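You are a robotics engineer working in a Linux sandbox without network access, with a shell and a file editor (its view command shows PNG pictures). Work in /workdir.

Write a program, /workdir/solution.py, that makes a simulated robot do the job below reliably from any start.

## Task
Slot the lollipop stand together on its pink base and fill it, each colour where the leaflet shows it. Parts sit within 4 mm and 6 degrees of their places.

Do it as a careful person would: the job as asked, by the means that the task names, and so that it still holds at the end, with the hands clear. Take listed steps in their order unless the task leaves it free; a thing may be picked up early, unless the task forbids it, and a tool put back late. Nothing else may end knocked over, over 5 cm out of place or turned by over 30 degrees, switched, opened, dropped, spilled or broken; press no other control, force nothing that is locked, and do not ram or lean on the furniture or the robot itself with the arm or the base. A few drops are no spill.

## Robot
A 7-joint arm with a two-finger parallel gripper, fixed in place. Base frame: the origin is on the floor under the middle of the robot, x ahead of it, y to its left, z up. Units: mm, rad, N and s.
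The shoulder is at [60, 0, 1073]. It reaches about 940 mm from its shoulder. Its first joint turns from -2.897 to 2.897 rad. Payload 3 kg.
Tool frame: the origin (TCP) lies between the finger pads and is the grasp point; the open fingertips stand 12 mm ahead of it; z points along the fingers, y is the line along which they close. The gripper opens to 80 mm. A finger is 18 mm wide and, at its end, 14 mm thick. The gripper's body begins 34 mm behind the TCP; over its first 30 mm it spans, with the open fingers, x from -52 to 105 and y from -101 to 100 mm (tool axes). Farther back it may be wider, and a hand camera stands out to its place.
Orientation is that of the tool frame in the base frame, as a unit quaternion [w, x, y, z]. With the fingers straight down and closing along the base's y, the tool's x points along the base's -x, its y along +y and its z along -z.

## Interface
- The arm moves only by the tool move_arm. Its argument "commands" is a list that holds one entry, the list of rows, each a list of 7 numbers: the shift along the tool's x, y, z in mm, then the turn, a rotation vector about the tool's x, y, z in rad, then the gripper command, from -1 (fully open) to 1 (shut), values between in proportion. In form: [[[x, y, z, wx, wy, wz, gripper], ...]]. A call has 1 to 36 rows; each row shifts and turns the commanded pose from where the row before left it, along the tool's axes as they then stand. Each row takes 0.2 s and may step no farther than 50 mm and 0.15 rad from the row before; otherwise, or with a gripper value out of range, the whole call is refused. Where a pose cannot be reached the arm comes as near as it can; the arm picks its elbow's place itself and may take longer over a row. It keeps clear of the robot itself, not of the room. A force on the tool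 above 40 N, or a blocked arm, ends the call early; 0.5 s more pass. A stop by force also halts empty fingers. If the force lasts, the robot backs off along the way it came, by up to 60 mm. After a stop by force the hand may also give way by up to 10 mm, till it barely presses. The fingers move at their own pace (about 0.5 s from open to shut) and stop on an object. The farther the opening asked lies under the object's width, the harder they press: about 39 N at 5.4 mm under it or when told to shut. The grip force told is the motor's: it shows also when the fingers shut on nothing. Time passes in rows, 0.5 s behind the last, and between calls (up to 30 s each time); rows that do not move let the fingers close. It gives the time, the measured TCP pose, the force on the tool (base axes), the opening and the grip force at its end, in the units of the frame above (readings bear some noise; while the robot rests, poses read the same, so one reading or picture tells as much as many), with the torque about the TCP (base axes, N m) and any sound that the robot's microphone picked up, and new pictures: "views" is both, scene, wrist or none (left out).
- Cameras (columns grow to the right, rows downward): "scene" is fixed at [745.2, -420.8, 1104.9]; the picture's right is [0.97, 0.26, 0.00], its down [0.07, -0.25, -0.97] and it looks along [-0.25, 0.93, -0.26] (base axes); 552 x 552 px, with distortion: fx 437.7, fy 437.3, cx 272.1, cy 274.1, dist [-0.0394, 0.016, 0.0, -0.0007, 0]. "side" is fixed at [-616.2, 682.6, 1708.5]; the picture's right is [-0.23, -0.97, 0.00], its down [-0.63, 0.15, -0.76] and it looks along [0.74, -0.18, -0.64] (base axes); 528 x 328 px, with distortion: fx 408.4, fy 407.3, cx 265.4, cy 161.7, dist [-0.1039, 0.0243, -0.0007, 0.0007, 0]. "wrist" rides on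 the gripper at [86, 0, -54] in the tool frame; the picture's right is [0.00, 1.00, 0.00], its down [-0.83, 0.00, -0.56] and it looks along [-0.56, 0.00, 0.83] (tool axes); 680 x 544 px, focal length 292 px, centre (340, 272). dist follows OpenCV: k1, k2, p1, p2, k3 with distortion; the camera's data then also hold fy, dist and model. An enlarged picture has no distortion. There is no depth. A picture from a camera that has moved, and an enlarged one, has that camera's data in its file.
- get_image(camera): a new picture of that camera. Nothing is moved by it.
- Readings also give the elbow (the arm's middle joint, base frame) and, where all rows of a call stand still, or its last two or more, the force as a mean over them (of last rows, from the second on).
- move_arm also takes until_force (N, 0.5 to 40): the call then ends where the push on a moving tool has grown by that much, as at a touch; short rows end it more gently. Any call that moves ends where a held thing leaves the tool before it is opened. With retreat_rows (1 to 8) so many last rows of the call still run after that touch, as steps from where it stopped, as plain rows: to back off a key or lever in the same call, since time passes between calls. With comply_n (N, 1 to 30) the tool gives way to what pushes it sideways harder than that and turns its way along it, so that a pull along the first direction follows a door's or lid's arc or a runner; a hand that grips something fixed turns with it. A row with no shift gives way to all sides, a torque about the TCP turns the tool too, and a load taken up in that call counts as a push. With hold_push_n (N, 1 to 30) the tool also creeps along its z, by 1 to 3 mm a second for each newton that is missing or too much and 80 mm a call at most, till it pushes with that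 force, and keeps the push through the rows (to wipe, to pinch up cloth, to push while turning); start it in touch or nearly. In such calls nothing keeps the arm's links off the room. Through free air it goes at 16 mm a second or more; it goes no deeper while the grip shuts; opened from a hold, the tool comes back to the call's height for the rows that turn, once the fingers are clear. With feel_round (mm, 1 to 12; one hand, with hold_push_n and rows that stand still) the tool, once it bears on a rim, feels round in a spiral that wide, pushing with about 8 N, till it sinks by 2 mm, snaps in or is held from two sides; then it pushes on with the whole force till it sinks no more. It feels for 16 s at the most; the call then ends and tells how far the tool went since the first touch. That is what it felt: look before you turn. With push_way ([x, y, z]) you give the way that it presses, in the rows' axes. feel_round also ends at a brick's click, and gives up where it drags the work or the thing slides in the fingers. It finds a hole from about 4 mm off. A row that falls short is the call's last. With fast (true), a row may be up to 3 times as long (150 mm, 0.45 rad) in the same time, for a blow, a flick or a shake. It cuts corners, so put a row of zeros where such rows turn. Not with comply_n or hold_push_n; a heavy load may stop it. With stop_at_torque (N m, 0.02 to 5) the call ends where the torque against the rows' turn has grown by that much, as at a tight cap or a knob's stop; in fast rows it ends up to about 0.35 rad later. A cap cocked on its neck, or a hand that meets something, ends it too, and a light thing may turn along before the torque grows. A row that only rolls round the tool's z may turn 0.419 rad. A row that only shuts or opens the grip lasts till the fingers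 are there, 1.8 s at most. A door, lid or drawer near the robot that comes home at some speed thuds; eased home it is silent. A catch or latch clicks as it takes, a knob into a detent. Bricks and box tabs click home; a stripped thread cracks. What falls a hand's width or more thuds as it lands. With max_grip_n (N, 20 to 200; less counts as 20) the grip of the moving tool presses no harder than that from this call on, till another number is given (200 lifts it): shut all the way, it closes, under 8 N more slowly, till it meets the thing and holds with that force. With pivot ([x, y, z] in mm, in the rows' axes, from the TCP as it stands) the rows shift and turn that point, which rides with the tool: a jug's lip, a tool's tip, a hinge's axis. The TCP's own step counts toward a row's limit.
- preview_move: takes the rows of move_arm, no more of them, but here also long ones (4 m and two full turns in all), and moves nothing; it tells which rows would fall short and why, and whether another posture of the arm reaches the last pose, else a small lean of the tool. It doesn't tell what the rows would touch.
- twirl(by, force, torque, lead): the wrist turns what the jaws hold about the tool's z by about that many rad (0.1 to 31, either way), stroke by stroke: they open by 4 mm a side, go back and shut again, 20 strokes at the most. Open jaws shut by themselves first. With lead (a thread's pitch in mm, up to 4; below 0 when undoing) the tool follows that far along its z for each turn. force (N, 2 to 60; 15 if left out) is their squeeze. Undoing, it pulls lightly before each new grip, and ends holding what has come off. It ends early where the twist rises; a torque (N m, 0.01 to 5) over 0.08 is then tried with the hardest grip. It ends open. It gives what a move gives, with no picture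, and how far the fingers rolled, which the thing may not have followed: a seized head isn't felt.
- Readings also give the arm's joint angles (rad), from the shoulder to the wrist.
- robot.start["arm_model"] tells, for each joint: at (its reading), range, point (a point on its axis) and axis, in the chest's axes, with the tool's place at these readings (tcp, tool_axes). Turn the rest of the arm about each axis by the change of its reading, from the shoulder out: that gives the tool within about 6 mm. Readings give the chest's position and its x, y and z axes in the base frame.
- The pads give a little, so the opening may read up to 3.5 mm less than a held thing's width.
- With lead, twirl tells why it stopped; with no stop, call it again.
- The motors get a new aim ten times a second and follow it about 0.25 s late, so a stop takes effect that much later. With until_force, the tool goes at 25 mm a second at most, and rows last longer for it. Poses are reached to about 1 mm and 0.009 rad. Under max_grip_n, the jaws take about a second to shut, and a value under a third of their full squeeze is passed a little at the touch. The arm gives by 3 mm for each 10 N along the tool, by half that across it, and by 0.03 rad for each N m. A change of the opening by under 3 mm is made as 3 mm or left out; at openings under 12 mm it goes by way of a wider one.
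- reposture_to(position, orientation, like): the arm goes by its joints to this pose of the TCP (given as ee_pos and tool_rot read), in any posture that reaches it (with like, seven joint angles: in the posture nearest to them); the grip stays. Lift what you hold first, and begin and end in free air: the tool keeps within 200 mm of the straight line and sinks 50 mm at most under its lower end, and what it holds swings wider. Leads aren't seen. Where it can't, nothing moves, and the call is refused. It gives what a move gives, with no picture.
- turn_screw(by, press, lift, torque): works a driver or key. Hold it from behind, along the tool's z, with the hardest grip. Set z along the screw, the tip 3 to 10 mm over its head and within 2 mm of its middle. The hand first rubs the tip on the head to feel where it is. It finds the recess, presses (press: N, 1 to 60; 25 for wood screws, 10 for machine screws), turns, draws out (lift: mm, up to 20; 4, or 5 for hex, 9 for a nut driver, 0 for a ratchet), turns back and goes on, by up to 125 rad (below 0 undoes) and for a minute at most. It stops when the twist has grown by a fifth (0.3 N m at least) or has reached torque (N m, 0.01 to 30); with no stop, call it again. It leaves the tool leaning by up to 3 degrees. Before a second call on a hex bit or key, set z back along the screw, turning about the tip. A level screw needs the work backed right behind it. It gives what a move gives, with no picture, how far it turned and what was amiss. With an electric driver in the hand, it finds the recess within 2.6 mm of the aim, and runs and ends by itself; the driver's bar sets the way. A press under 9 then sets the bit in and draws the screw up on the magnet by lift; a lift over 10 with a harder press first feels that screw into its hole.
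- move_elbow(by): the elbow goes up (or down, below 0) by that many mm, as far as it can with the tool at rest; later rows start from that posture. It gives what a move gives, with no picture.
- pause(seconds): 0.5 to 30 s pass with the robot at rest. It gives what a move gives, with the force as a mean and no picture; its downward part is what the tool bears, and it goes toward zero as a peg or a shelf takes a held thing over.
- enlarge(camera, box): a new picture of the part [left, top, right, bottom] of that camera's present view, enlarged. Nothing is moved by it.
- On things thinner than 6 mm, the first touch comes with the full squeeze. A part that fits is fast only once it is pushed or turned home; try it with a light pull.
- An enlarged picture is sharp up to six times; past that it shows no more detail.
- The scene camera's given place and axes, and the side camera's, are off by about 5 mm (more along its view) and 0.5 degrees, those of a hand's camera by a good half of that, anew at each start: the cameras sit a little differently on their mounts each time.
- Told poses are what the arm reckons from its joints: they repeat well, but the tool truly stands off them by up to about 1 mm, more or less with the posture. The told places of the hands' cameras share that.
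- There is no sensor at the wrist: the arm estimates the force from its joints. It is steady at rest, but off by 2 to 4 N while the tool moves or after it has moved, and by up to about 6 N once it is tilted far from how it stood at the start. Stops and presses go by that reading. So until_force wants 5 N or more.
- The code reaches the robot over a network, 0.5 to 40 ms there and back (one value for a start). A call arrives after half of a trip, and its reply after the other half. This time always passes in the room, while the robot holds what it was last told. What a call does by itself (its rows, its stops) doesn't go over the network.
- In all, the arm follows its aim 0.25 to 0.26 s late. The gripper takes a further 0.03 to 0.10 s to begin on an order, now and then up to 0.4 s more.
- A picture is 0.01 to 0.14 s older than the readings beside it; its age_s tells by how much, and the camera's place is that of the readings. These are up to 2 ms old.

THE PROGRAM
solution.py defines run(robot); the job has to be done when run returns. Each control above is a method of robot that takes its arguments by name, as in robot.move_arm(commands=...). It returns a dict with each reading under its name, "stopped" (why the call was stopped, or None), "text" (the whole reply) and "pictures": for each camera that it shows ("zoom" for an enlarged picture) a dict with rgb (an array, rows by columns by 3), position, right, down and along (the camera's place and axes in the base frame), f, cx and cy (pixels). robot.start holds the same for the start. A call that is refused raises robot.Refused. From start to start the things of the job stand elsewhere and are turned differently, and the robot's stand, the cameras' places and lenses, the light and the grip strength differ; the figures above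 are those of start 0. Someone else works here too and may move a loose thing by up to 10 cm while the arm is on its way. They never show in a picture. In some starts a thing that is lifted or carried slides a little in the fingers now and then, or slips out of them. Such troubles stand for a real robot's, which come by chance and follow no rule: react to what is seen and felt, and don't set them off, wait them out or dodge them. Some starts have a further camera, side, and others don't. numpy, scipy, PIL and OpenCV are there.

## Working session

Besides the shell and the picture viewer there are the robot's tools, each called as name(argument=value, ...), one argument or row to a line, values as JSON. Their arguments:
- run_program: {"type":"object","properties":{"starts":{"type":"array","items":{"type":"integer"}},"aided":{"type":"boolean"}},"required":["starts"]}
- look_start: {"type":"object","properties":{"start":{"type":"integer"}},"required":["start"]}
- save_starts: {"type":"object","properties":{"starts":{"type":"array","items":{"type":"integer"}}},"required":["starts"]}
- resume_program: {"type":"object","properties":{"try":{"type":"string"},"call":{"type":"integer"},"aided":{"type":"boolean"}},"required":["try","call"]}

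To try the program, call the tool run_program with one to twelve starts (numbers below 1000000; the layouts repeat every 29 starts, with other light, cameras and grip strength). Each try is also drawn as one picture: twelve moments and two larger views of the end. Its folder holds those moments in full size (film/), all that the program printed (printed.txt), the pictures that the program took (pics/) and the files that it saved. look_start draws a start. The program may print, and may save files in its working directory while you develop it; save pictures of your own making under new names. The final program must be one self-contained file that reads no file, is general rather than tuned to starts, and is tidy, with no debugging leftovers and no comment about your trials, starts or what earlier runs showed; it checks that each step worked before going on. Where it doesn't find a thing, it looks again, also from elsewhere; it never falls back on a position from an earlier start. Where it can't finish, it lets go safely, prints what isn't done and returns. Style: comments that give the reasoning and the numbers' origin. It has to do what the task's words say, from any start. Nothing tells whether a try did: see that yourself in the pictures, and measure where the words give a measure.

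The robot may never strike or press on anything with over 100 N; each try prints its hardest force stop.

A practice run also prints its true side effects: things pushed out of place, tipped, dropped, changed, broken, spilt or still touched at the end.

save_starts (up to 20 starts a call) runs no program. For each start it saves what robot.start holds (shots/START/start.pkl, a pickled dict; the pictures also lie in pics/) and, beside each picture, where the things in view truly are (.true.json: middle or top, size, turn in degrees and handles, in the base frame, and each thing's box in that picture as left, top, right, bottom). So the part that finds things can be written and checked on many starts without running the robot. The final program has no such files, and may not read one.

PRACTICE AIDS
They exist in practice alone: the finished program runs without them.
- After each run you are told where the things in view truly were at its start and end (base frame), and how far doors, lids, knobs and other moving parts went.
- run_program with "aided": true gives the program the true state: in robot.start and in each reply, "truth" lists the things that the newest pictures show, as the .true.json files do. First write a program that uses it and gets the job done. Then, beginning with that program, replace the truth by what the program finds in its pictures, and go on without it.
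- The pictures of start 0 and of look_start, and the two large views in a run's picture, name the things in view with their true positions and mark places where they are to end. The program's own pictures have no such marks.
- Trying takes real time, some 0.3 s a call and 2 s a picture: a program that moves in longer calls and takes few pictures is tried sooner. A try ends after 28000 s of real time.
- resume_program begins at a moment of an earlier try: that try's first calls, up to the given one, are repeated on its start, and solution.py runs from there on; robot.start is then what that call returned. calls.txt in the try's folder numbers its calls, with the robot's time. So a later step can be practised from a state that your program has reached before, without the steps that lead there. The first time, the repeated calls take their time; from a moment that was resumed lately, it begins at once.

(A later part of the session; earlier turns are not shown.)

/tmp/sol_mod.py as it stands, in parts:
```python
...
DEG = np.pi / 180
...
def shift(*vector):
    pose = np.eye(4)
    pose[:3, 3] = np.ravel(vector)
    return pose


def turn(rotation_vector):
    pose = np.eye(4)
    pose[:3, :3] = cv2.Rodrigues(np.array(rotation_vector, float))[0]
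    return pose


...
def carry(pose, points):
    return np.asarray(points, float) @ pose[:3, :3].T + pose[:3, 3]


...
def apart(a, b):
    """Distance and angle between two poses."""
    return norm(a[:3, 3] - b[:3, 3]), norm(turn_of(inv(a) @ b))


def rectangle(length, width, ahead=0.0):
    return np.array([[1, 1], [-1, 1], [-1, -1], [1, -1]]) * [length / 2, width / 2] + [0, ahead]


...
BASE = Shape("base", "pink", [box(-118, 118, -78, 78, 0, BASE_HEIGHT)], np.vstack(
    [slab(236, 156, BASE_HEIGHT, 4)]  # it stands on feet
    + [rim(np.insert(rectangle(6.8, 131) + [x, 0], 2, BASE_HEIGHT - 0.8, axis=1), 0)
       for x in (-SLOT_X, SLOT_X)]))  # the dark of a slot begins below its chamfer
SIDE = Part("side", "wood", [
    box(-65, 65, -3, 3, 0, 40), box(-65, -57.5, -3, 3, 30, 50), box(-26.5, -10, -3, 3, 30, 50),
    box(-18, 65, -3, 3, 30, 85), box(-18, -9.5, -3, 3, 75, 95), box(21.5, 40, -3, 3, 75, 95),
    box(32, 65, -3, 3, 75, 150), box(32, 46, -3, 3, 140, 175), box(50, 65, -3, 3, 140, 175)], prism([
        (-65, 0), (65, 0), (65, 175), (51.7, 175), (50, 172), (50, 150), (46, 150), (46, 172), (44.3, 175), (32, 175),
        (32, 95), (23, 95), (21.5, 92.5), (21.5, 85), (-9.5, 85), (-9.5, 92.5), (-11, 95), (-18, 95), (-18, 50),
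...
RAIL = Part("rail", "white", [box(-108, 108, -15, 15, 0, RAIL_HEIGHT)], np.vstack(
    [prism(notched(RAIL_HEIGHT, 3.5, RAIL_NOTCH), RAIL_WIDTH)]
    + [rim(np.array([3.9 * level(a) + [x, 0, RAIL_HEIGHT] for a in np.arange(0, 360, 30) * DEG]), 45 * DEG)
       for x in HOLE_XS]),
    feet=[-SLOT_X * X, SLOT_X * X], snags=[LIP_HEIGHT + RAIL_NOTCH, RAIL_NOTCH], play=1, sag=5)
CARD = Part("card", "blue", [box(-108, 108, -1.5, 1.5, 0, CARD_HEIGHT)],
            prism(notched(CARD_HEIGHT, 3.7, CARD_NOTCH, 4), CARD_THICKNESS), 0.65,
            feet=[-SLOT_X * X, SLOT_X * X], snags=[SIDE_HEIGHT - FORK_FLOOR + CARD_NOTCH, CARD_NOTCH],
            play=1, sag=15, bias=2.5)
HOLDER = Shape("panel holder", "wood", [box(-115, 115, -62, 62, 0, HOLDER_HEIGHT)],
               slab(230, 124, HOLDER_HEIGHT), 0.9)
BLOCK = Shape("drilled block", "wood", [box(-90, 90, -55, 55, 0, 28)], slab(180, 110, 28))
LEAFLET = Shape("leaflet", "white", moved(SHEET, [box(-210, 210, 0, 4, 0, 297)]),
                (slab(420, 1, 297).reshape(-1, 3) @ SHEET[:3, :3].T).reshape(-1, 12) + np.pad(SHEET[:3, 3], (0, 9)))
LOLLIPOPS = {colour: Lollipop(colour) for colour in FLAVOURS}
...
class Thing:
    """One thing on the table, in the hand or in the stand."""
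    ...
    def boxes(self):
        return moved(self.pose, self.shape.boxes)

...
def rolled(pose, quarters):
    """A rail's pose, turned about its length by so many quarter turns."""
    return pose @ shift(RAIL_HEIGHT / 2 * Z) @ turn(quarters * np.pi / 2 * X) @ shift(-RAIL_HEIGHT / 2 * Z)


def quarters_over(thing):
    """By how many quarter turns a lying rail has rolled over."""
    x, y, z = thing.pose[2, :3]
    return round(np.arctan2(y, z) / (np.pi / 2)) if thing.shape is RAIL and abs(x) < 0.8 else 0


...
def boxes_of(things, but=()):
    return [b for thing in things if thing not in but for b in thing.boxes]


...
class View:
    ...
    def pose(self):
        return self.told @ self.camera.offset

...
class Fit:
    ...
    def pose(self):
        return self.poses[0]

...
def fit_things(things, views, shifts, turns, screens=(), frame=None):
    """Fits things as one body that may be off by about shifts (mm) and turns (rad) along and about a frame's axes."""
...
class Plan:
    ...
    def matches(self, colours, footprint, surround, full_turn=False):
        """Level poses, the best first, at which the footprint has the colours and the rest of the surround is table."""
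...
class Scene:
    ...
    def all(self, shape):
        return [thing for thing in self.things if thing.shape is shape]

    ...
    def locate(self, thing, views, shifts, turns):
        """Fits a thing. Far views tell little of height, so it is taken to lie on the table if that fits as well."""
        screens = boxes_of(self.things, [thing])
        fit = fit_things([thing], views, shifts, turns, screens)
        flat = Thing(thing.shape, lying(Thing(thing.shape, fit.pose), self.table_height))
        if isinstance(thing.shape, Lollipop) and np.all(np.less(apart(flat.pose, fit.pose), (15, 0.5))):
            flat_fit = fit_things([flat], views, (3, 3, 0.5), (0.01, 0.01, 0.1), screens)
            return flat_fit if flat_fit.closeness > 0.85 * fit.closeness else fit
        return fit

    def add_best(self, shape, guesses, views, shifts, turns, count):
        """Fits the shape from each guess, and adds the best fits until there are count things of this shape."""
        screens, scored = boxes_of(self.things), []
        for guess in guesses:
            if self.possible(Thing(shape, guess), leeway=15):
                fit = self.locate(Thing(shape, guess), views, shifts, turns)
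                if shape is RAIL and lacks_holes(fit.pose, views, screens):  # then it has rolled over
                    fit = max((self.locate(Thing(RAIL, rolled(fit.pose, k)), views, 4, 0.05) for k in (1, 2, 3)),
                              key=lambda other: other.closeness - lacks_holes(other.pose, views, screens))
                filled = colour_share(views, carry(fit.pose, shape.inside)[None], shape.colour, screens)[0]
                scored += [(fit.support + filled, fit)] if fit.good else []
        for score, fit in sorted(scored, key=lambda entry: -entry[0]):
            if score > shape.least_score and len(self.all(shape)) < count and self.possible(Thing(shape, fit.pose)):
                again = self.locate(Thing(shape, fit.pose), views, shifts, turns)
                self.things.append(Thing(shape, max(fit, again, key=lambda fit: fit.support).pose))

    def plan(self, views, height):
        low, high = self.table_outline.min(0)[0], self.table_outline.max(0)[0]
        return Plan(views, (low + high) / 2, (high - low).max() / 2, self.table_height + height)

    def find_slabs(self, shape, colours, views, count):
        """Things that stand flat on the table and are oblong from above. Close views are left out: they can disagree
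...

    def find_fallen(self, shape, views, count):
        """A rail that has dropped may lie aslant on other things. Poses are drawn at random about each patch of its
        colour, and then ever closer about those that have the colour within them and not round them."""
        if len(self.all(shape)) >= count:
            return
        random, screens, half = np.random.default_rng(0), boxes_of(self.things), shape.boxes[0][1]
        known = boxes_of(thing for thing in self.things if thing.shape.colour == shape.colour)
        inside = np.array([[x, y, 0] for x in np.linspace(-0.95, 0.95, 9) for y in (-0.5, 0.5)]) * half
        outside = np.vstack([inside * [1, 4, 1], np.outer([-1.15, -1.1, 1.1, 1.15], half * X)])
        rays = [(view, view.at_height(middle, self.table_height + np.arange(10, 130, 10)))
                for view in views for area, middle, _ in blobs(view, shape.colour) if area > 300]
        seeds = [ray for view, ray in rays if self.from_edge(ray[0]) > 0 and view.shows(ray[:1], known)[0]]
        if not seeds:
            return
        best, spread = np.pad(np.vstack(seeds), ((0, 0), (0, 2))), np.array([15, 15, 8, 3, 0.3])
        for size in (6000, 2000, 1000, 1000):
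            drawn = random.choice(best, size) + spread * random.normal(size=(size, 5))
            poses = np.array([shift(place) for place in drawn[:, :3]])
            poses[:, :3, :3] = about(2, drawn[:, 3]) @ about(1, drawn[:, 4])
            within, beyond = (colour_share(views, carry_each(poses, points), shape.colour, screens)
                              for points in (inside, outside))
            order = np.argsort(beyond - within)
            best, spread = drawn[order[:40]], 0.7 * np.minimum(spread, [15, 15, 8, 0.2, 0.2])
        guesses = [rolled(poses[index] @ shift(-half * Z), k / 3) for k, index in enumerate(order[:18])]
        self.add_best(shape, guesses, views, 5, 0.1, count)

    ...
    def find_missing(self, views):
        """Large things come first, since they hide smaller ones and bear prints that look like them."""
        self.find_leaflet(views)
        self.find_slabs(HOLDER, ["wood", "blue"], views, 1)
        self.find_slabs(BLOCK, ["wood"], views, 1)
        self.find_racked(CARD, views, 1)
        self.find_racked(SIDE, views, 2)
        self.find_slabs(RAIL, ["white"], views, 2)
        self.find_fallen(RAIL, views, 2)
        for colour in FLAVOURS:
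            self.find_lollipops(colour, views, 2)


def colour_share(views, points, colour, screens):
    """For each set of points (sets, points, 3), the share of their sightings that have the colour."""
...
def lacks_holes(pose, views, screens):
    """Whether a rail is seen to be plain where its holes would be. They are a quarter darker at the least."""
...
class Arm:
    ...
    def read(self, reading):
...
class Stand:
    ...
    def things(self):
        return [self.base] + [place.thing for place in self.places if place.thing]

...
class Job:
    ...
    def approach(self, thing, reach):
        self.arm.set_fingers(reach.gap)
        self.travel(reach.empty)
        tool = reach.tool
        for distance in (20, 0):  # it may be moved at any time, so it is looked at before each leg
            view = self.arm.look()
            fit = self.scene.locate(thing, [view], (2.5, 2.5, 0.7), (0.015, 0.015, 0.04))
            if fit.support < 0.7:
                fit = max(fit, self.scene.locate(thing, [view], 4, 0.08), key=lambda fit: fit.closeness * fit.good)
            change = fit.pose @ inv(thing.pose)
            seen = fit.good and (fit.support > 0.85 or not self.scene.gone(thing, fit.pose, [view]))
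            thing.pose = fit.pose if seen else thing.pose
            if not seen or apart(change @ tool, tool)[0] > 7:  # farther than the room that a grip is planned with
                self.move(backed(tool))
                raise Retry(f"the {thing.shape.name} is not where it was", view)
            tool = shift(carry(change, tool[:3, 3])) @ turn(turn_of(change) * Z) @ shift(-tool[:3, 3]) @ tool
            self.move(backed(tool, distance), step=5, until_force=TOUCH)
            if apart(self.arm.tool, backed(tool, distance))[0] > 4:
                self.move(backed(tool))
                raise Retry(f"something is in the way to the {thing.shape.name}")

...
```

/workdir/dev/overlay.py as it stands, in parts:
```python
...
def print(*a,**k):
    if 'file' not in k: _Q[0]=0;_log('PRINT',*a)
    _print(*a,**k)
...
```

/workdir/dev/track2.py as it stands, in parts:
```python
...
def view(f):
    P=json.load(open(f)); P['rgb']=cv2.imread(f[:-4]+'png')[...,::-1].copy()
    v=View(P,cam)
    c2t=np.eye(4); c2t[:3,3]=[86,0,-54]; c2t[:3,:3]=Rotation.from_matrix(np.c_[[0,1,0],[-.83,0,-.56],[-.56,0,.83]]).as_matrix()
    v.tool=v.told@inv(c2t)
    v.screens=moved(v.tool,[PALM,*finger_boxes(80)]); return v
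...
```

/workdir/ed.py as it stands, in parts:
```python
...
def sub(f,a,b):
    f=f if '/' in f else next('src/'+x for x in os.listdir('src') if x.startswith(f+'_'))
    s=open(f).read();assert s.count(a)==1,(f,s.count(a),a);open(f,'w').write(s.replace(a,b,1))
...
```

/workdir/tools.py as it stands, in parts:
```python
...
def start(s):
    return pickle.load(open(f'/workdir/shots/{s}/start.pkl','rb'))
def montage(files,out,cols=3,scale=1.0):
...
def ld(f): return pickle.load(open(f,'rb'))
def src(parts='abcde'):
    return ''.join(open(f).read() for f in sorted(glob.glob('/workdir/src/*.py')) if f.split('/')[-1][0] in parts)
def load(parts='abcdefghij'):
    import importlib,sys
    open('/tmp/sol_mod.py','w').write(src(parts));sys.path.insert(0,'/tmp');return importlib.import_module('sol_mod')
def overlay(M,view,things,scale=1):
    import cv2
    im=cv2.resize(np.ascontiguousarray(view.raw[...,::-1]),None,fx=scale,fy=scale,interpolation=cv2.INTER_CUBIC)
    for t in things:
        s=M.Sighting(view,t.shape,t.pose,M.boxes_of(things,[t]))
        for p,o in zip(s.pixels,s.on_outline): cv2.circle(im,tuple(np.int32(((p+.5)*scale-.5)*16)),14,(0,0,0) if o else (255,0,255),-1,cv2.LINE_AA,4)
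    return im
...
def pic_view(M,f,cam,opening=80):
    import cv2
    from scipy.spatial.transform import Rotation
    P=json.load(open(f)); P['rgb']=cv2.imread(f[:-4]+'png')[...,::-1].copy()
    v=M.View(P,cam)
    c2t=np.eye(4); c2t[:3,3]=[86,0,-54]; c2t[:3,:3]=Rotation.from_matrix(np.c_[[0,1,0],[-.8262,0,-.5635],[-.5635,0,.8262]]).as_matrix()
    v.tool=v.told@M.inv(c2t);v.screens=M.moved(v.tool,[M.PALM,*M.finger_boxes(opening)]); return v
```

View /workdir/v/m.png

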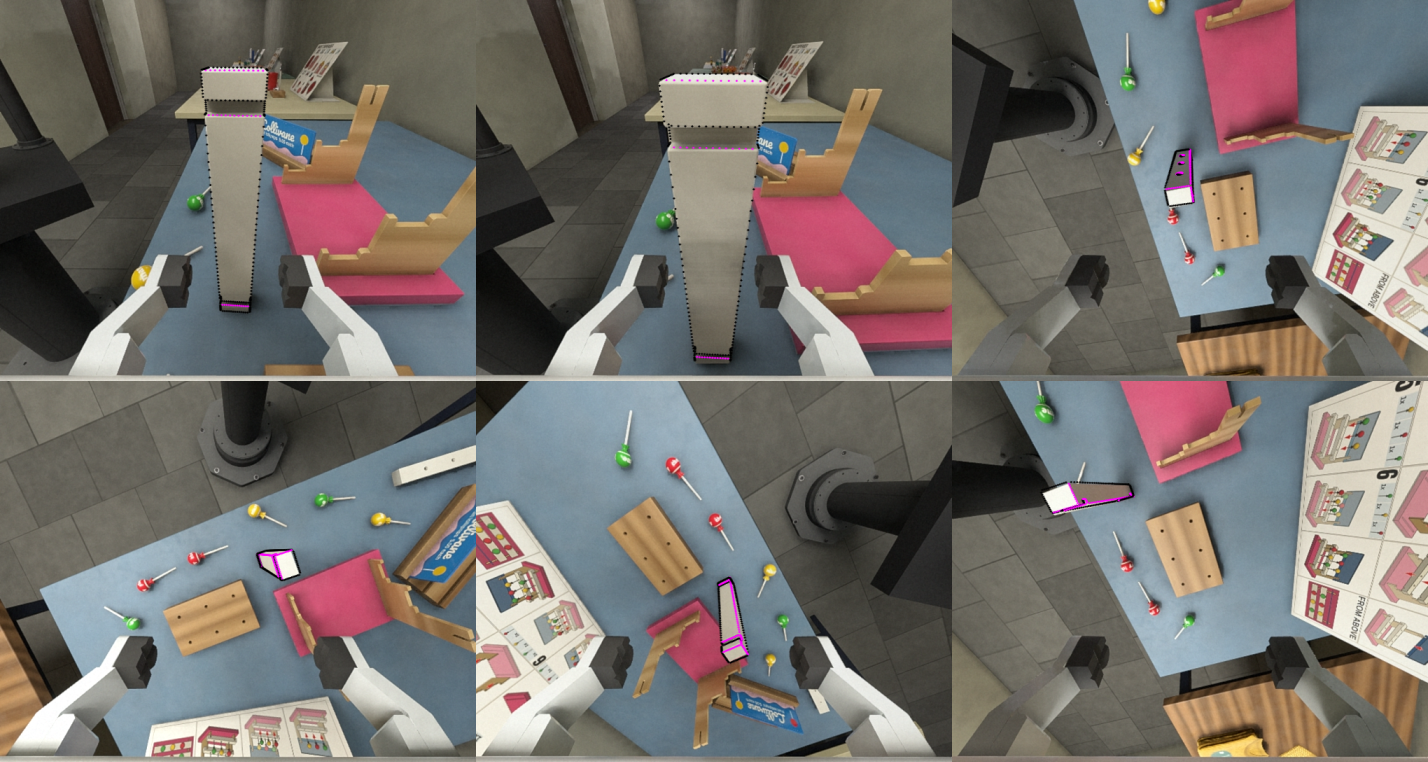

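```bash
cd /workdir && cat > dev/t_5078b.py <<'E'
import sys;sys.path.insert(0,'/workdir')
from tools import *
np.set_printoptions(precision=2,suppress=True,linewidth=200)
M=load()
from sol_mod import *
P=lambda n:f'runs/071_start5078/pics/{n:03d}_wrist.json'
class R: start=start(0);Refused=Exception
j=Job(R);cam=j.arm.camera;sc=j.scene
cam.gains,cam.offset,th,sc.table_height,sc.table_outline=ld('/tmp/s5078.pkl')
sh={x.name:x for x in [BASE,SIDE,RAIL,CARD,HOLDER,BLOCK,LEAFLET,*LOLLIPOPS.values()]}
sc.things=[Thing(sh[a],p) for a,p in th]
sc.things.remove(max(sc.all(RAIL),key=lambda t:t.pose[0,3]))
vs=[pic_view(M,P(n),cam) for n in (269,273,276)]
sc.find_slabs(RAIL,['white'],vs,2);sc.find_fallen(RAIL,vs,2)
t=sc.things[-1];print(t.shape.name,t.middle,t.pose[:3,2],quarters_over(t))
def rolls(t,views,tag):
    for k in range(4):
        f=sc.locate(Thing(RAIL,rolled(t.pose,k)),views,4,.05)
        print(tag,k,'z',f.pose[:3,2],'close %.2f sup %.2f col %.2f n %d'%(f.closeness,f.support,f.colour,f.samples),f.good,'lacks',lacks_holes(f.pose,views,[]))
sc.things.remove(t)
rolls(t,vs,'far')
ims=[overlay(M,v,[t]) for v in vs]
for n in (284,286):
    v=pic_view(M,P(n),cam,36);rolls(t,[v],n);ims.append(overlay(M,v,[]))
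ims.append(overlay(M,pic_view(M,P(290),cam,22),[]))
s=Thing(RAIL,ld('/tmp/r5078.pkl'))
for ns in ((315,),(317,),(317,324,327,331),(324,327,331)):
    rolls(s,[pic_view(M,P(n),cam,44 if n<320 else 80) for n in ns],ns)
montage(ims,'v/m.png',3,.8)
E
python3 dev/t_5078b.py
```

```text
rail [513.94 375.55 754.31] [-0.74 -0.68 -0.  ] -1
far 0 z [-0.74 -0.68 -0.  ] close 0.65 sup 0.74 col 0.98 n 988 True lacks False
far 1 z [-0.01 -0.01  1.  ] close 0.34 sup 0.73 col 0.76 n 888 True lacks True
far 2 z [0.74 0.68 0.04] close 0.60 sup 0.91 col 0.96 n 804 True lacks False
far 3 z [ 0.01  0.01 -1.  ] close 0.40 sup 0.65 col 0.65 n 844 True lacks False
284 0 z [-0.73 -0.67  0.09] close 0.78 sup 0.42 col 1.00 n 117 False lacks False
284 1 z [ 0.02 -0.01  1.  ] close 0.26 sup 0.42 col 0.75 n 131 False lacks True
284 2 z [0.74 0.67 0.08] close 0.78 sup 0.96 col 0.97 n 191 True lacks False
284 3 z [ 0.05  0.03 -1.  ] close 0.42 sup 0.07 col 0.99 n 119 False lacks False
286 0 z [-0.74 -0.68 -0.02] close 0.47 sup 0.34 col 0.59 n 84 False lacks False
286 1 z [-0.03  0.01  1.  ] close 0.19 sup 0.43 col 0.54 n 126 True lacks True
286 2 z [0.73 0.67 0.11] close 0.59 sup 0.75 col 0.62 n 188 True lacks False
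286 3 z [ 0.03 -0.01 -1.  ] close 0.28 sup 0.32 col 0.38 n 117 False lacks False
(315,) 0 z [-0.69  0.72 -0.01] close 0.44 sup 0.84 col 0.59 n 255 True lacks False
(315,) 1 z [0.78 0.62 0.  ] close 0.36 sup 0.20 col 0.76 n 220 False lacks False
(315,) 2 z [ 0.69 -0.72 -0.03] close 0.29 sup 0.43 col 0.70 n 241 True lacks True
(315,) 3 z [-0.77 -0.63 -0.  ] close 0.31 sup 0.40 col 0.55 n 196 False lacks False
(317,) 0 z [-0.71  0.71 -0.  ] close 0.38 sup 0.70 col 0.55 n 235 True lacks False
(317,) 1 z [0.74 0.68 0.01] close 0.24 sup 0.04 col 0.71 n 174 False lacks False
(317,) 2 z [ 0.7  -0.72 -0.02] close 0.22 sup 0.37 col 0.56 n 241 False lacks True
(317,) 3 z [-0.73 -0.68 -0.  ] close 0.28 sup 0.32 col 0.46 n 126 False lacks False
(317, 324, 327, 331) 0 z [-0.68  0.73  0.  ] close 0.40 sup 0.62 col 0.70 n 1145 True lacks False
(317, 324, 327, 331) 1 z [ 0.77  0.64 -0.  ] close 0.19 sup 0.27 col 0.82 n 1106 False lacks False
(317, 324, 327, 331) 2 z [ 0.69 -0.73 -0.01] close 0.34 sup 0.36 col 0.74 n 1182 False lacks True
(317, 324, 327, 331) 3 z [-0.76 -0.66 -0.  ] close 0.22 sup 0.36 col 0.75 n 1127 False lacks False
(324, 327, 331) 0 z [-0.68  0.73 -0.  ] close 0.44 sup 0.89 col 0.77 n 913 True lacks False
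(324, 327, 331) 1 z [ 0.7   0.71 -0.  ] close 0.21 sup 0.47 col 0.66 n 905 True lacks False
(324, 327, 331) 2 z [ 0.69 -0.73 -0.  ] close 0.39 sup 0.57 col 0.77 n 955 True lacks True
(324, 327, 331) 3 z [-0.72 -0.7   0.03] close 0.19 sup 0.57 col 0.81 n 960 True lacks True
```

View /workdir/v/m.png

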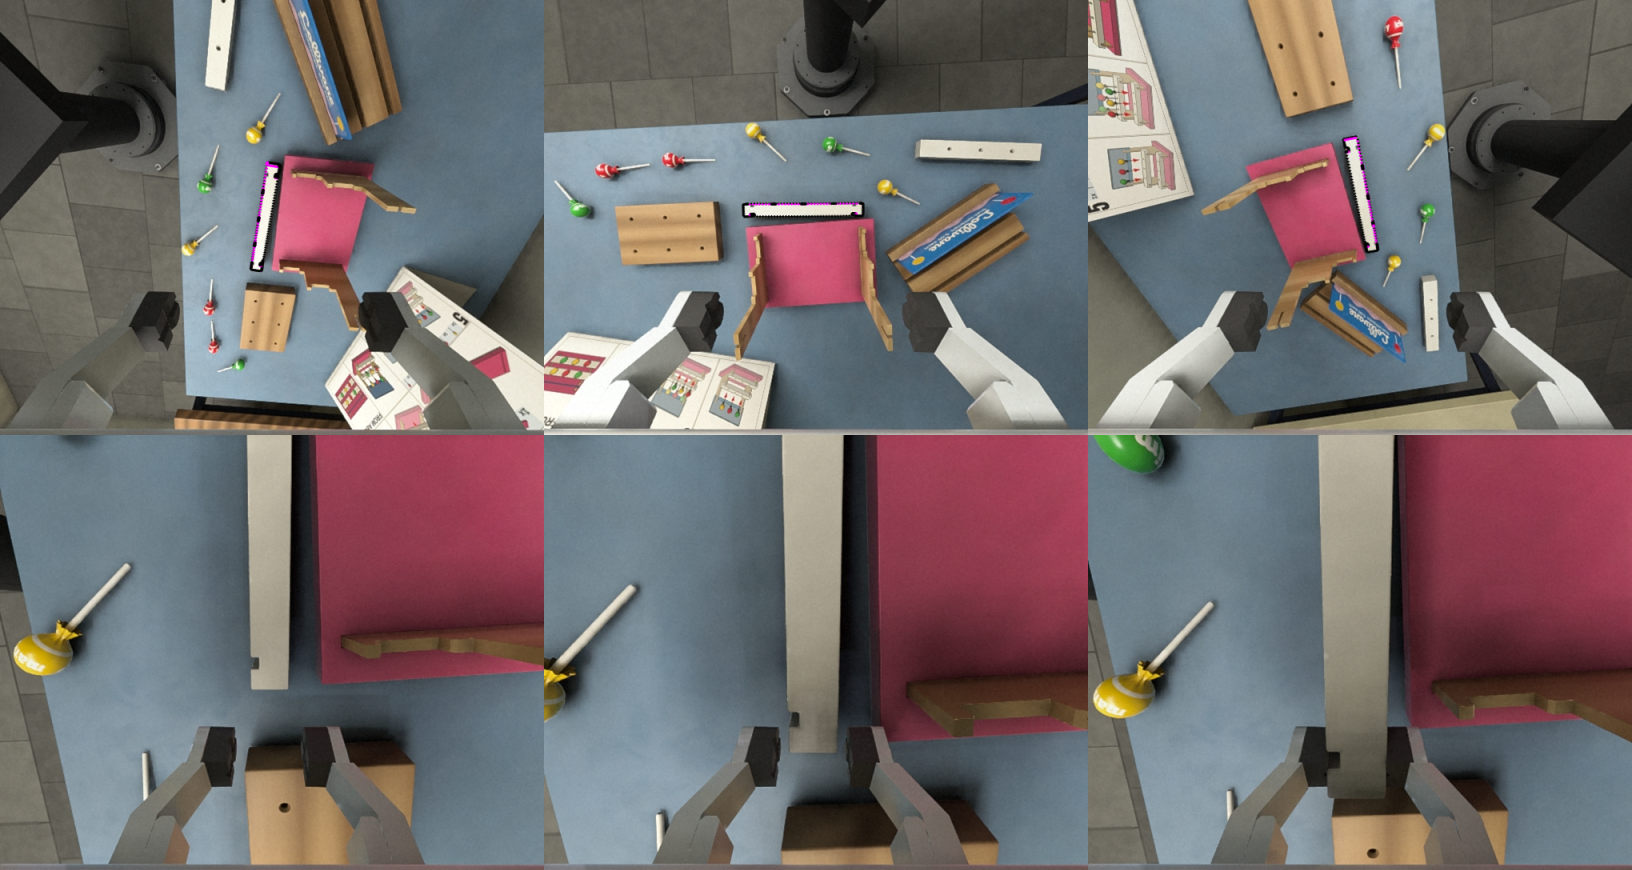

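```bash
cd /workdir && cat ed.py && cat > /tmp/e1.py <<'E'
import sys;sys.path.insert(0,'/workdir')
from ed import *
sub('e','''        """Fits a thing. Far views tell little of height, so it is taken to lie on the table if that fits as well."""
        screens = boxes_of(self.things, [thing])
        fit = fit_things([thing], views, shifts, turns, screens)
''','''        """Fits a thing. Only notches and holes tell how far a rail has rolled over, so each look weighs that anew.
        Far views tell little of height, so a lollipop is taken to lie on the table if that fits as well."""
        screens = boxes_of(self.things, [thing])
        fit = fit_things([thing], views, shifts, turns, screens)
        if thing.shape is RAIL and (fit.pose[2, 2] < 0.7 or lacks_holes(fit.pose, views, screens)):
            fits = [fit] + [fit_things([Thing(RAIL, rolled(fit.pose, k))], views, 4, 0.05, screens) for k in (1, 2, 3)]
            return max(fits, key=lambda other: other.support + other.closeness - lacks_holes(other.pose, views, screens))
''')
sub('e','''                if shape is RAIL and lacks_holes(fit.pose, views, screens):  # then it has rolled over
                    fit = max((self.locate(Thing(RAIL, rolled(fit.pose, k)), views, 4, 0.05) for k in (1, 2, 3)),
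                              key=lambda other: other.closeness - lacks_holes(other.pose, views, screens))
''','')
sub('e','''    def find_fallen(self, shape, views, count):
''','''    def find_standing(self, shape, views, count):
        """A rail that has been stood on end is known by its top, since its upright faces may lie in the shade."""
        views = [view for view in views if view.pose[2, 3] > self.table_height + 300]
        if views and len(self.all(shape)) < count:
            length, width, height = 2 * shape.boxes[0][1]
            tops = self.plan(views, length).matches([shape.colour], rectangle(height, width), rectangle(70, 70))
            upright = shift(-length / 2 * Z) @ turn(np.pi / 2 * Y) @ shift(-height / 2 * Z)
            self.add_best(shape, [rolled(top @ upright, k / 3) for top in tops[:3] for k in range(3)], views, (4, 4, 1),
                          (0.005, 0.005, 0.2), count)

    def find_fallen(self, shape, views, count):
''')
sub('e','''        self.find_fallen(RAIL, views, 2)
''','''        self.find_standing(RAIL, views, 2)
        self.find_fallen(RAIL, views, 2)
''')
sub('i','''            if not seen or apart(change @ tool, tool)[0] > 7:  # farther than the room that a grip is planned with
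''','''            # A grip is planned with 7 mm of room, and is of no use if the thing turns out to face the other way.
            if not seen or np.any(np.greater(apart(change @ tool, tool), (7, 1))):
''')
E
python3 /tmp/e1.py && cat > dev/t_5078c.py <<'E'
import sys,time;sys.path.insert(0,'/workdir')
from tools import *
np.set_printoptions(precision=2,suppress=True,linewidth=200)
M=load()
from sol_mod import *
P=lambda n:f'runs/071_start5078/pics/{n:03d}_wrist.json'
class R: start=start(0);Refused=Exception
j=Job(R);cam=j.arm.camera;sc=j.scene
cam.gains,cam.offset,th,sc.table_height,sc.table_outline=ld('/tmp/s5078.pkl')
sh={x.name:x for x in [BASE,SIDE,RAIL,CARD,HOLDER,BLOCK,LEAFLET,*LOLLIPOPS.values()]}
def reset():
    sc.things=[Thing(sh[a],p) for a,p in th]
    sc.things.remove(max(sc.all(RAIL),key=lambda t:t.pose[0,3]))
reset()
vs=[pic_view(M,P(n),cam) for n in (269,273,276)]
sc.find_missing(vs);t=sc.things[-1];print('lying',t.shape.name,t.middle,t.pose[:3,2],'true z .74 .68')
for n in (284,286):
    f=sc.locate(t,[pic_view(M,P(n),cam,36)],(2.5, 2.5, 0.7), (0.015, 0.015, 0.04));print(n,f.pose[:3,2],f.support)
for ns in ((324,327,331),(339,343,346),(353,357,360),(368,371,375),(381,385,388),(394,398,401),(409,412,417),(324,327,331,339,343,346)):
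    reset();vs=[pic_view(M,P(n),cam) for n in ns];t0=time.process_time()
    tops=sc.plan(vs,216).matches(['white'],rectangle(22,30),rectangle(70,70))
    sc.find_standing(RAIL,vs,2);t=sc.things[-1]
    s=Thing(RAIL,ld('/tmp/r5078.pkl'));f=fit_things([s],vs,2,.02)
    print(ns,[a[:2,3].round() for a in tops[:3]],t.shape.name,t.middle,t.pose[:3,2],'%.1fs'%(time.process_time()-t0),'true sup %.2f filled %.2f'%(f.support,colour_share(vs,carry(f.pose,RAIL.inside)[None],'white',[])[0]))
E
OMP_NUM_THREADS=1 python3 dev/t_5078c.py
```

```text
import os;os.chdir('/workdir')
def sub(f,a,b):
    f=f if '/' in f else next('src/'+x for x in os.listdir('src') if x.startswith(f+'_'))
    s=open(f).read();assert s.count(a)==1,(f,s.count(a),a);open(f,'w').write(s.replace(a,b,1))
def between(f,a,b,new):
    f=f if '/' in f else next('src/'+x for x in os.listdir('src') if x.startswith(f+'_'))
    s=open(f).read();i=s.index(a);k=s.index(b,i) if b else len(s);open(f,'w').write(s[:i]+new+s[k:])
lying rail [514.31 375.68 754.74] [0.74 0.68 0.03] true z .74 .68
284 [0.73 0.67 0.08] 0.9624663313292375
286 [0.73 0.67 0.1 ] 0.7097835888176882
(324, 327, 331) [array([551., 264.]), array([911., 488.]), array([751., 436.])] green lollipop [846.57 221.56 747.03] [0.13 0.98 0.15] 3.5s true sup 0.91 filled 0.64
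(339, 343, 346) [array([555., 268.]), array([431., 336.]), array([959., 172.])] rail [552.51 271.34 847.41] [-0.7   0.71 -0.  ] 6.2s true sup 0.91 filled 0.55
(353, 357, 360) [array([663., 540.]), array([463., 736.]), array([619., 480.])] green lollipop [846.57 221.56 747.03] [0.13 0.98 0.15] 3.4s true sup 0.96 filled 0.09
(368, 371, 375) [array([903.,  76.]), array([775., 164.]), array([559., 196.])] green lollipop [846.57 221.56 747.03] [0.13 0.98 0.15] 4.0s true sup 1.00 filled 0.63
(381, 385, 388) [array([551., 272.]), array([847., 508.]), array([699., 396.])] rail [552.51 271.29 847.47] [-0.69  0.73 -0.  ] 4.9s true sup 0.92 filled 0.49
(394, 398, 401) [] green lollipop [846.57 221.56 747.03] [0.13 0.98 0.15] 0.9s true sup 0.85 filled 0.01
(409, 412, 417) [array([319., 496.]), array([551., 272.]), array([891., 584.])] green lollipop [846.57 221.56 747.03] [0.13 0.98 0.15] 5.0s true sup 0.92 filled 0.14
(324, 327, 331, 339, 343, 346) [array([555., 268.]), array([959., 172.]), array([1075.,  412.])] rail [552.66 271.33 847.63] [-0.69  0.72 -0.  ] 10.2s true sup 0.93 filled 0.65
```

```bash
cd /workdir && cat > /tmp/e2.py <<'E'
import sys;sys.path.insert(0,'/workdir')
from ed import *
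sub('e','''        if thing.shape is RAIL and (fit.pose[2, 2] < 0.7 or lacks_holes(fit.pose, views, screens)):
            fits = [fit] + [fit_things([Thing(RAIL, rolled(fit.pose, k))], views, 4, 0.05, screens) for k in (1, 2, 3)]
            return max(fits, key=lambda other: other.support + other.closeness - lacks_holes(other.pose, views, screens))
''','''        if thing.shape is RAIL and fit.pose[2, 2] < np.cos(45 * DEG):
            fits = [fit] + [fit_things([Thing(RAIL, rolled(fit.pose, k))], views, 4, 0.05, screens) for k in (1, 2, 3)]
            return max(fits, key=lambda fit: fit.support + fit.closeness - lacks_holes(fit.pose, views, screens))
''')
sub('e','''                fit = self.locate(Thing(shape, guess), views, shifts, turns)
''','''                fit = self.locate(Thing(shape, guess), views, shifts, turns)
                if shape is RAIL and lacks_holes(fit.pose, views, screens):  # then it has rolled over
                    fit = self.locate(Thing(RAIL, rolled(fit.pose, 2)), views, 4, 0.05)
''')
sub('e','''views, (4, 4, 1),
''','''views, (6, 6, 1),
''')
E
python3 /tmp/e2.py; OMP_NUM_THREADS=1 python3 dev/t_5078c.py; nproc
cat > dev/find_rolled.py <<'E'
import sys;sys.path.insert(0,'/workdir')
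from tools import *
import re
for f in sorted(glob.glob('runs/*/log.txt')):
    s=open(f).read()
    if 'LAY rail' in s: print(f,s.count('LAY rail'),len(glob.glob(f[:-7]+'v*.pkl')),[l.split('TAKE')[1][:32] for l in s.split('\n') if 'TAKE rail' in l])
E
python3 dev/find_rolled.py; grep -l "rail has slipped" runs/*/printed.txt | tr '\n' ' '; ls dev
```

```text
lying rail [514.43 375.8  755.12] [0.74 0.68 0.04] true z .74 .68
284 [0.73 0.67 0.08] 0.96244311376137
286 [0.73 0.67 0.1 ] 0.7098600074093874
(324, 327, 331) [array([551., 264.]), array([911., 488.]), array([751., 436.])] rail [552.78 271.3  847.72] [-0.69  0.73 -0.  ] 6.0s true sup 0.91 filled 0.64
(339, 343, 346) [array([555., 268.]), array([431., 336.]), array([959., 172.])] rail [552.5  271.35 847.4 ] [-0.7   0.71 -0.  ] 7.5s true sup 0.91 filled 0.55
(353, 357, 360) [array([663., 540.]), array([463., 736.]), array([619., 480.])] green lollipop [846.57 221.56 747.03] [0.13 0.98 0.15] 4.9s true sup 0.96 filled 0.09
(368, 371, 375) [array([903.,  76.]), array([775., 164.]), array([559., 196.])] green lollipop [846.57 221.56 747.03] [0.13 0.98 0.15] 4.0s true sup 1.00 filled 0.63
(381, 385, 388) [array([551., 272.]), array([847., 508.]), array([699., 396.])] rail [552.52 271.29 847.46] [-0.69  0.72 -0.  ] 4.1s true sup 0.92 filled 0.49
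(394, 398, 401) [] green lollipop [846.57 221.56 747.03] [0.13 0.98 0.15] 0.8s true sup 0.85 filled 0.01
(409, 412, 417) [array([319., 496.]), array([551., 272.]), array([891., 584.])] green lollipop [846.57 221.56 747.03] [0.13 0.98 0.15] 3.8s true sup 0.92 filled 0.14
(324, 327, 331, 339, 343, 346) [array([555., 268.]), array([959., 172.]), array([1075.,  412.])] rail [552.66 271.33 847.57] [-0.69  0.72 -0.  ] 8.0s true sup 0.93 filled 0.65
2
runs/023_start3/log.txt 1 170 [' rail [217.2 542.3 736.1] cost 6', ' rail [503.8 335.  739.9] cost 0', ' rail [199.6 542.7 736.5] cost 3', ' rail [204.7 538.7 739.9] cost 1']
runs/024_start8/log.txt 1 124 [' rail [ 59.6 589.2 740.6] cost 7', ' rail [311.4 312.7 741.2] cost 0', ' rail [103.8 513.4 741.3] cost 0']
runs/025_start14/log.txt 1 160 [' rail [203.4 458.8 740.3] cost 6', ' rail [141.1 462.7 740.9] cost 0', ' rail [363.8 220.2 740.4] cost 0']
runs/027_start26/log.txt 1 119 [' rail [321.6 388.  739.3] cost 1', ' rail [114.9 568.8 738.9] cost 0', ' rail [ -4.8 736.9 740.1] cost 1']
runs/032_start43/log.txt 1 178 [' rail [204.3 459.2 741.9] cost 6', ' rail [142.2 461.7 742.1] cost 0', ' rail [364.3 220.1 742. ] cost 0']
runs/035_start10/log.txt 1 61 [' rail [278.5 385.1 740.2] cost 1', ' rail [-13.9 645.8 740. ] cost 3', ' rail [345.3 464.1 739.6] cost 3']
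runs/035_start14/log.txt 2 82 [' rail [364.  220.4 740.4] cost 0', ' rail [372.1 243.7 740.7] cost 0', ' rail [378.1 245.1 753.4] cost 1', ' rail [203.4 459.1 740.2] cost 6']
runs/036_start10/log.txt 1 143 [' rail [278.7 385.2 740.2] cost 1', ' rail [464.4 564.7 779.1] cost 1', ' rail [-13.7 646.1 739.7] cost 2', ' rail [-16.3 648.6 739.4] cost 2', ' rail [159.3 674.2 766. ] cost 9', ' rail [138.3 460.4 739.6] cost 1', ' rail [138.2 460.4 739.3] cost 1', ' rail [138.1 460.7 739.2] cost 1', ' rail [138.5 460.4 739.1] cost 1', ' rail [138.2 460.6 739.9] cost 1', ' rail [257.8 425.7 739.5] cost 1', ' rail [258.2 427.1 739.6] cost 1', ' rail [258.  426.9 739.6] cost 1']
runs/036_start14/log.txt 1 26 [' rail [203.6 459.2 740.1] cost 2']
runs/036_start20/log.txt 10 126 [' rail [397.  377.6 740.8] cost 0', ' rail [442.3 367.8 741. ] cost 0', ' rail [449.8 375.5 741.2] cost 3', ' rail [449.8 375.5 741.2] cost 5', ' rail [449.8 375.5 741.2] cost 5', ' rail [449.6 375.2 741.3] cost 4', ' rail [449.2 376.3 741.2] cost 5', ' rail [449.6 375.5 741. ] cost 5', ' rail [449.8 375.1 741. ] cost 6', ' rail [196.4 620.1 741.1] cost 3', ' rail [449.8 375.1 741. ] cost 6', ' rail [449.8 375.1 741. ] cost 6', ' rail [449.8 375.1 741. ] cost 6', ' rail [449.7 375.2 741.1] cost 7']
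runs/036_start3/log.txt 2 67 [' rail [503.8 333.6 742.6] cost 0', ' rail [222.5 538.8 742. ] cost 1']
runs/037_start14/log.txt 1 68 [' rail [203.5 459.  740. ] cost 2', ' rail [141.5 463.6 739.6] cost 0', ' rail [363.9 220.3 740.2] cost 0']
runs/039_start3/log.txt 11 106 [' rail [503.6 333.5 741. ] cost 0', ' rail [222.3 538.9 740.5] cost 1', ' rail [495.  299.1 755. ] cost 2', ' rail [494.8 300.  754.9] cost 2', ' rail [491.2 292.5 756. ] cost 2', ' rail [512.5 297.4 755.8] cost 1', ' rail [383.2 392.  754.8] cost 2', ' rail [714.9   3.9 755.1] cost 2', ' rail [714.2   3.4 755.9] cost 2', ' rail [709.5  -2.4 770.8] cost 2', ' rail [715.5   4.5 755.7] cost 3', ' rail [718.6   8.7 755.3] cost 3', ' rail [720.   11.3 756.3] cost 3']
runs/042_start10/log.txt 3 52 [' rail [278.6 385.1 740.6] cost 1', ' rail [273.  368.1 846.5] cost 3', ' rail [-13.7 645.6 740.5] cost 2', ' rail [380.5 396.9 761.5] cost 1', ' rail [355.3 422.1 846.3] cost 1']
runs/042_start18/log.txt 3 54 [' rail [423.3 390.  740.7] cost 1', ' rail [424.4 364.5 848.1] cost 3', ' rail [423.7 630.  740.7] cost 1', ' rail [ 513.4 -122.8  762. ] cos', ' rail [ 513.5 -121.9  848.7] cos']
runs/042_start20/log.txt 3 57 [' rail [396.8 378.  740.9] cost 1', ' rail [391.1 393.9 848.3] cost 3', ' rail [195.8 620.7 741. ] cost 3', ' rail [368.8 368.1 754.8] cost 1', ' rail [391.3 394.2 849.3] cost 1']
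runs/042_start3/log.txt 3 42 [' rail [503.7 333.7 740.7] cost 1', ' rail [424.2 364.8 848.1] cost 1', ' rail [222.5 539.2 740.4] cost 1']
runs/043_start101/log.txt 1 185 [' rail [203.2 458.7 739.5] cost 2', ' rail [141.6 462.3 740.1] cost 0', ' rail [364.1 220.  739.7] cost 0']
runs/046_start1023/log.txt 1 157 [' rail [ 56.5 590.2 740.7] cost 3', ' rail [309.8 314.2 740.8] cost 0', ' rail [106.1 514.6 740.9] cost 0']
runs/064_start5043/log.txt 1 152 [' rail [321.  388.2 740.8] cost 1', ' rail [114.3 568.7 740.9] cost 0', ' rail [ -4.8 737.8 740.8] cost 1']
runs/066_start5031/log.txt 1 204 [' rail [204.5 459.  739.8] cost 2', ' rail [141.5 462.4 739. ] cost 0', ' rail [364.7 220.2 739.8] cost 0']
runs/068_start5043/log.txt 1 61 [' rail [321.1 388.2 740.7] cost 1', ' rail [114.2 568.8 740.9] cost 0', ' rail [ -4.9 737.7 740.3] cost 1']
runs/068_start5054/log.txt 1 54 [' rail [ 56.1 589.8 740. ] cost 3', ' rail [309.7 314.1 740.5] cost 0', ' rail [105.4 512.6 740.9] cost 0']
runs/021_start2/printed.txt runs/022_start1/printed.txt runs/027_start1/printed.txt runs/027_start22/printed.txt runs/027_start6/printed.txt runs/033_start45/printed.txt runs/034_start104/printed.txt runs/034_start80/printed.txt runs/043_start80/printed.txt runs/045_start1014/printed.txt runs/047_start2002/printed.txt runs/048_start2015/printed.txt runs/048_start2021/printed.txt runs/049_start2029/printed.txt runs/054_start4023/printed.txt runs/063_start5038/printed.txt runs/067_start5052/printed.txt runs/071_start5078/printed.txt runs/071_start5083/printed.txt cal5.npy
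calib0.py
drop.py
e2.py
ends.py
ex_base.py
final_v2.py
final_v3.py
final_v4.py
final_v5.py
final_v6.py
final_v7.py
final_v8.py
find_rolled.py
flips.py
jumps.py
kin.py
lint.py
lolis.py
moved.py
offsets.py
overlay.py
roll.py
scenes.pkl
series.py
slips.py
stages.py
t_1004.py
t_5018.py
t_5078.py
t_5078b.py
t_5078c.py
t_card.py
t_cardseq.py
t_colour.py
t_fallen.py
t_held.py
t_holes.py
t_jump.py
t_lean.py
t_plan.py
t_push.py
t_rack.py
t_rays.py
t_reach.py
t_route.py
t_shift.py
t_sits.py
t_survey.py
t_tilt.py
t_white.py
tilts.py
track.py
track2.py
truthscene.py
white.pkl
```

```bash
cd /workdir && cmp solution.py dev/final_v8.py && echo "solution is v8"; cat mk.sh; diff <(python3 -c "
from tools import *
print(src('abcdefghi'),end='')") dev/final_v8.py; cat dev/roll.py; cat dev/t_fallen.py
```

```text
solution is v8
#!/bin/sh
cd /workdir; cat src/*.py > solution.py; [ "$1" = final ] || cat dev/overlay.py >> solution.py; python3 -m py_compile solution.py
805,806c805
<         """Fits a thing. Only notches and holes tell how far a rail has rolled over, so each look weighs that anew.
<         Far views tell little of height, so a lollipop is taken to lie on the table if that fits as well."""
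---
>         """Fits a thing. Far views tell little of height, so it is taken to lie on the table if that fits as well."""
809,811d807
<         if thing.shape is RAIL and fit.pose[2, 2] < np.cos(45 * DEG):
<             fits = [fit] + [fit_things([Thing(RAIL, rolled(fit.pose, k))], views, 4, 0.05, screens) for k in (1, 2, 3)]
<             return max(fits, key=lambda fit: fit.support + fit.closeness - lacks_holes(fit.pose, views, screens))
825c821,822
<                     fit = self.locate(Thing(RAIL, rolled(fit.pose, 2)), views, 4, 0.05)
---
>                     fit = max((self.locate(Thing(RAIL, rolled(fit.pose, k)), views, 4, 0.05) for k in (1, 2, 3)),
>                               key=lambda other: other.closeness - lacks_holes(other.pose, views, screens))
848,857d844
<     def find_standing(self, shape, views, count):
<         """A rail that has been stood on end is known by its top, since its upright faces may lie in the shade."""
<         views = [view for view in views if view.pose[2, 3] > self.table_height + 300]
<         if views and len(self.all(shape)) < count:
<             length, width, height = 2 * shape.boxes[0][1]
<             tops = self.plan(views, length).matches([shape.colour], rectangle(height, width), rectangle(70, 70))
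<             upright = shift(-length / 2 * Z) @ turn(np.pi / 2 * Y) @ shift(-height / 2 * Z)
<             self.add_best(shape, [rolled(top @ upright, k / 3) for top in tops[:3] for k in range(3)], views, (6, 6, 1),
<                           (0.005, 0.005, 0.2), count)
< 
962d948
<         self.find_standing(RAIL, views, 2)
1831,1832c1817
<             # A grip is planned with 7 mm of room, and is of no use if the thing turns out to face the other way.
<             if not seen or np.any(np.greater(apart(change @ tool, tool), (7, 1))):
---
>             if not seen or apart(change @ tool, tool)[0] > 7:  # farther than the room that a grip is planned with

# ==== deliberate rolling of rails ====
_NR=[0]
Job.clear_the_way=lambda s:setattr(s,"way_is_clear",True)
_fl=Job.fill
def _fill(s,p):
    global lying,RAIL_WIDTH
    if p.shape is CARD: raise Stuck('enough')
    if p.shape is RAIL and not _NR[0]:
        _NR[0]=1;t=min(s.loose(RAIL),key=lambda t:norm(t.middle-s.base.middle));ly=lying
        try:
            lying=on_end;s.lay_elsewhere(t,p)
            q=1+int(s.base.pose[0,3]>555)
            lying=lambda th,h:raised(rolled(ly(th,h),q),4*(q%2))
            gs=grips_to_shift
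            def g2(th):
                for c,tool,w in gs(Thing(RAIL,rolled(th.pose,-q))): yield c,tool,(22 if q%2 else 30)
            globals()['grips_to_shift']=g2
            s.lay_elsewhere(t,p)
        finally: lying=ly;globals()['grips_to_shift']=_GS
        _log('ROLLED',sorted({(t['centre'][2],t['tilt']) for t in s.arm.robot.get_image(camera='wrist')['truth'] if 'rail' in t['name']}))
        raise s.lost(t,'was rolled')
    _fl(s,p)
_GS=grips_to_shift
Job.fill=_fill
def print(*a,**k):
    if "file" not in k: _Q[0]=0;_log("PRINT",*a)
    else: _print(*a,**k)
import sys,os,re,time;sys.path.insert(0,'/workdir')
from tools import *
np.set_printoptions(precision=1,suppress=True,linewidth=200)
M=load();from sol_mod import *
for d in sorted(sum([glob.glob(f'/workdir/runs/{r}*') for r in sys.argv[1:]],[])):
    s=os.path.basename(d);log=open(d+'/log.txt').read()
    for ns in re.findall(r'rail has slipped out\n(?:.*\n){1,4}?.*stand v \[([\d, ]+)\]',log):
        ns=eval('['+ns+']');j,v,D=job_from(M,s,ns[-1]);V=[logged(M,s,n)[0] for n in ns]
        tr=[t for n in ns for t in logged(M,s,n)[2]['truth'] if 'rail' in t['name']]
        k=len(j.scene.things);t0=time.time()
        j.scene.find_slabs(RAIL,['white'],V,2);k1=len(j.scene.things)
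        j.scene.find_fallen(RAIL,V,2)
        print(s,ns,'slab',k1-k,'fallen',len(j.scene.things)-k1,'%.1fs'%(time.time()-t0),sorted({(t['centre'][2],t['tilt']) for t in tr}))
        for t in j.scene.things[k:]:
            c=carry(t.pose,11*Z);x=min(tr,key=lambda x:norm(c-x['centre']));f=j.scene.locate(t,V,2,0.02)
            p=j.stand.empty()[0];pl=j.planner([t])
            print('     err',c-x['centre'],'tilt %.0f/%d'%(np.arccos(t.pose[2,2])/DEG,x['tilt']),'sup %.2f'%f.support,'fit %.1f'%pl.fitting(t,j.stand.due(p)).cost,'shift %.1f'%pl.picks(t,grips_to_shift(t))[0].cost,quarters_over(t) and pl.pushing(t)[0].cost,quarters_over(t) and pl.shifting(t,cheapest(map(pl.for_arm,pl.picks(t,grips_to_shift(t))))[:12],j.stand.due(p),pl)[0].cost)
```

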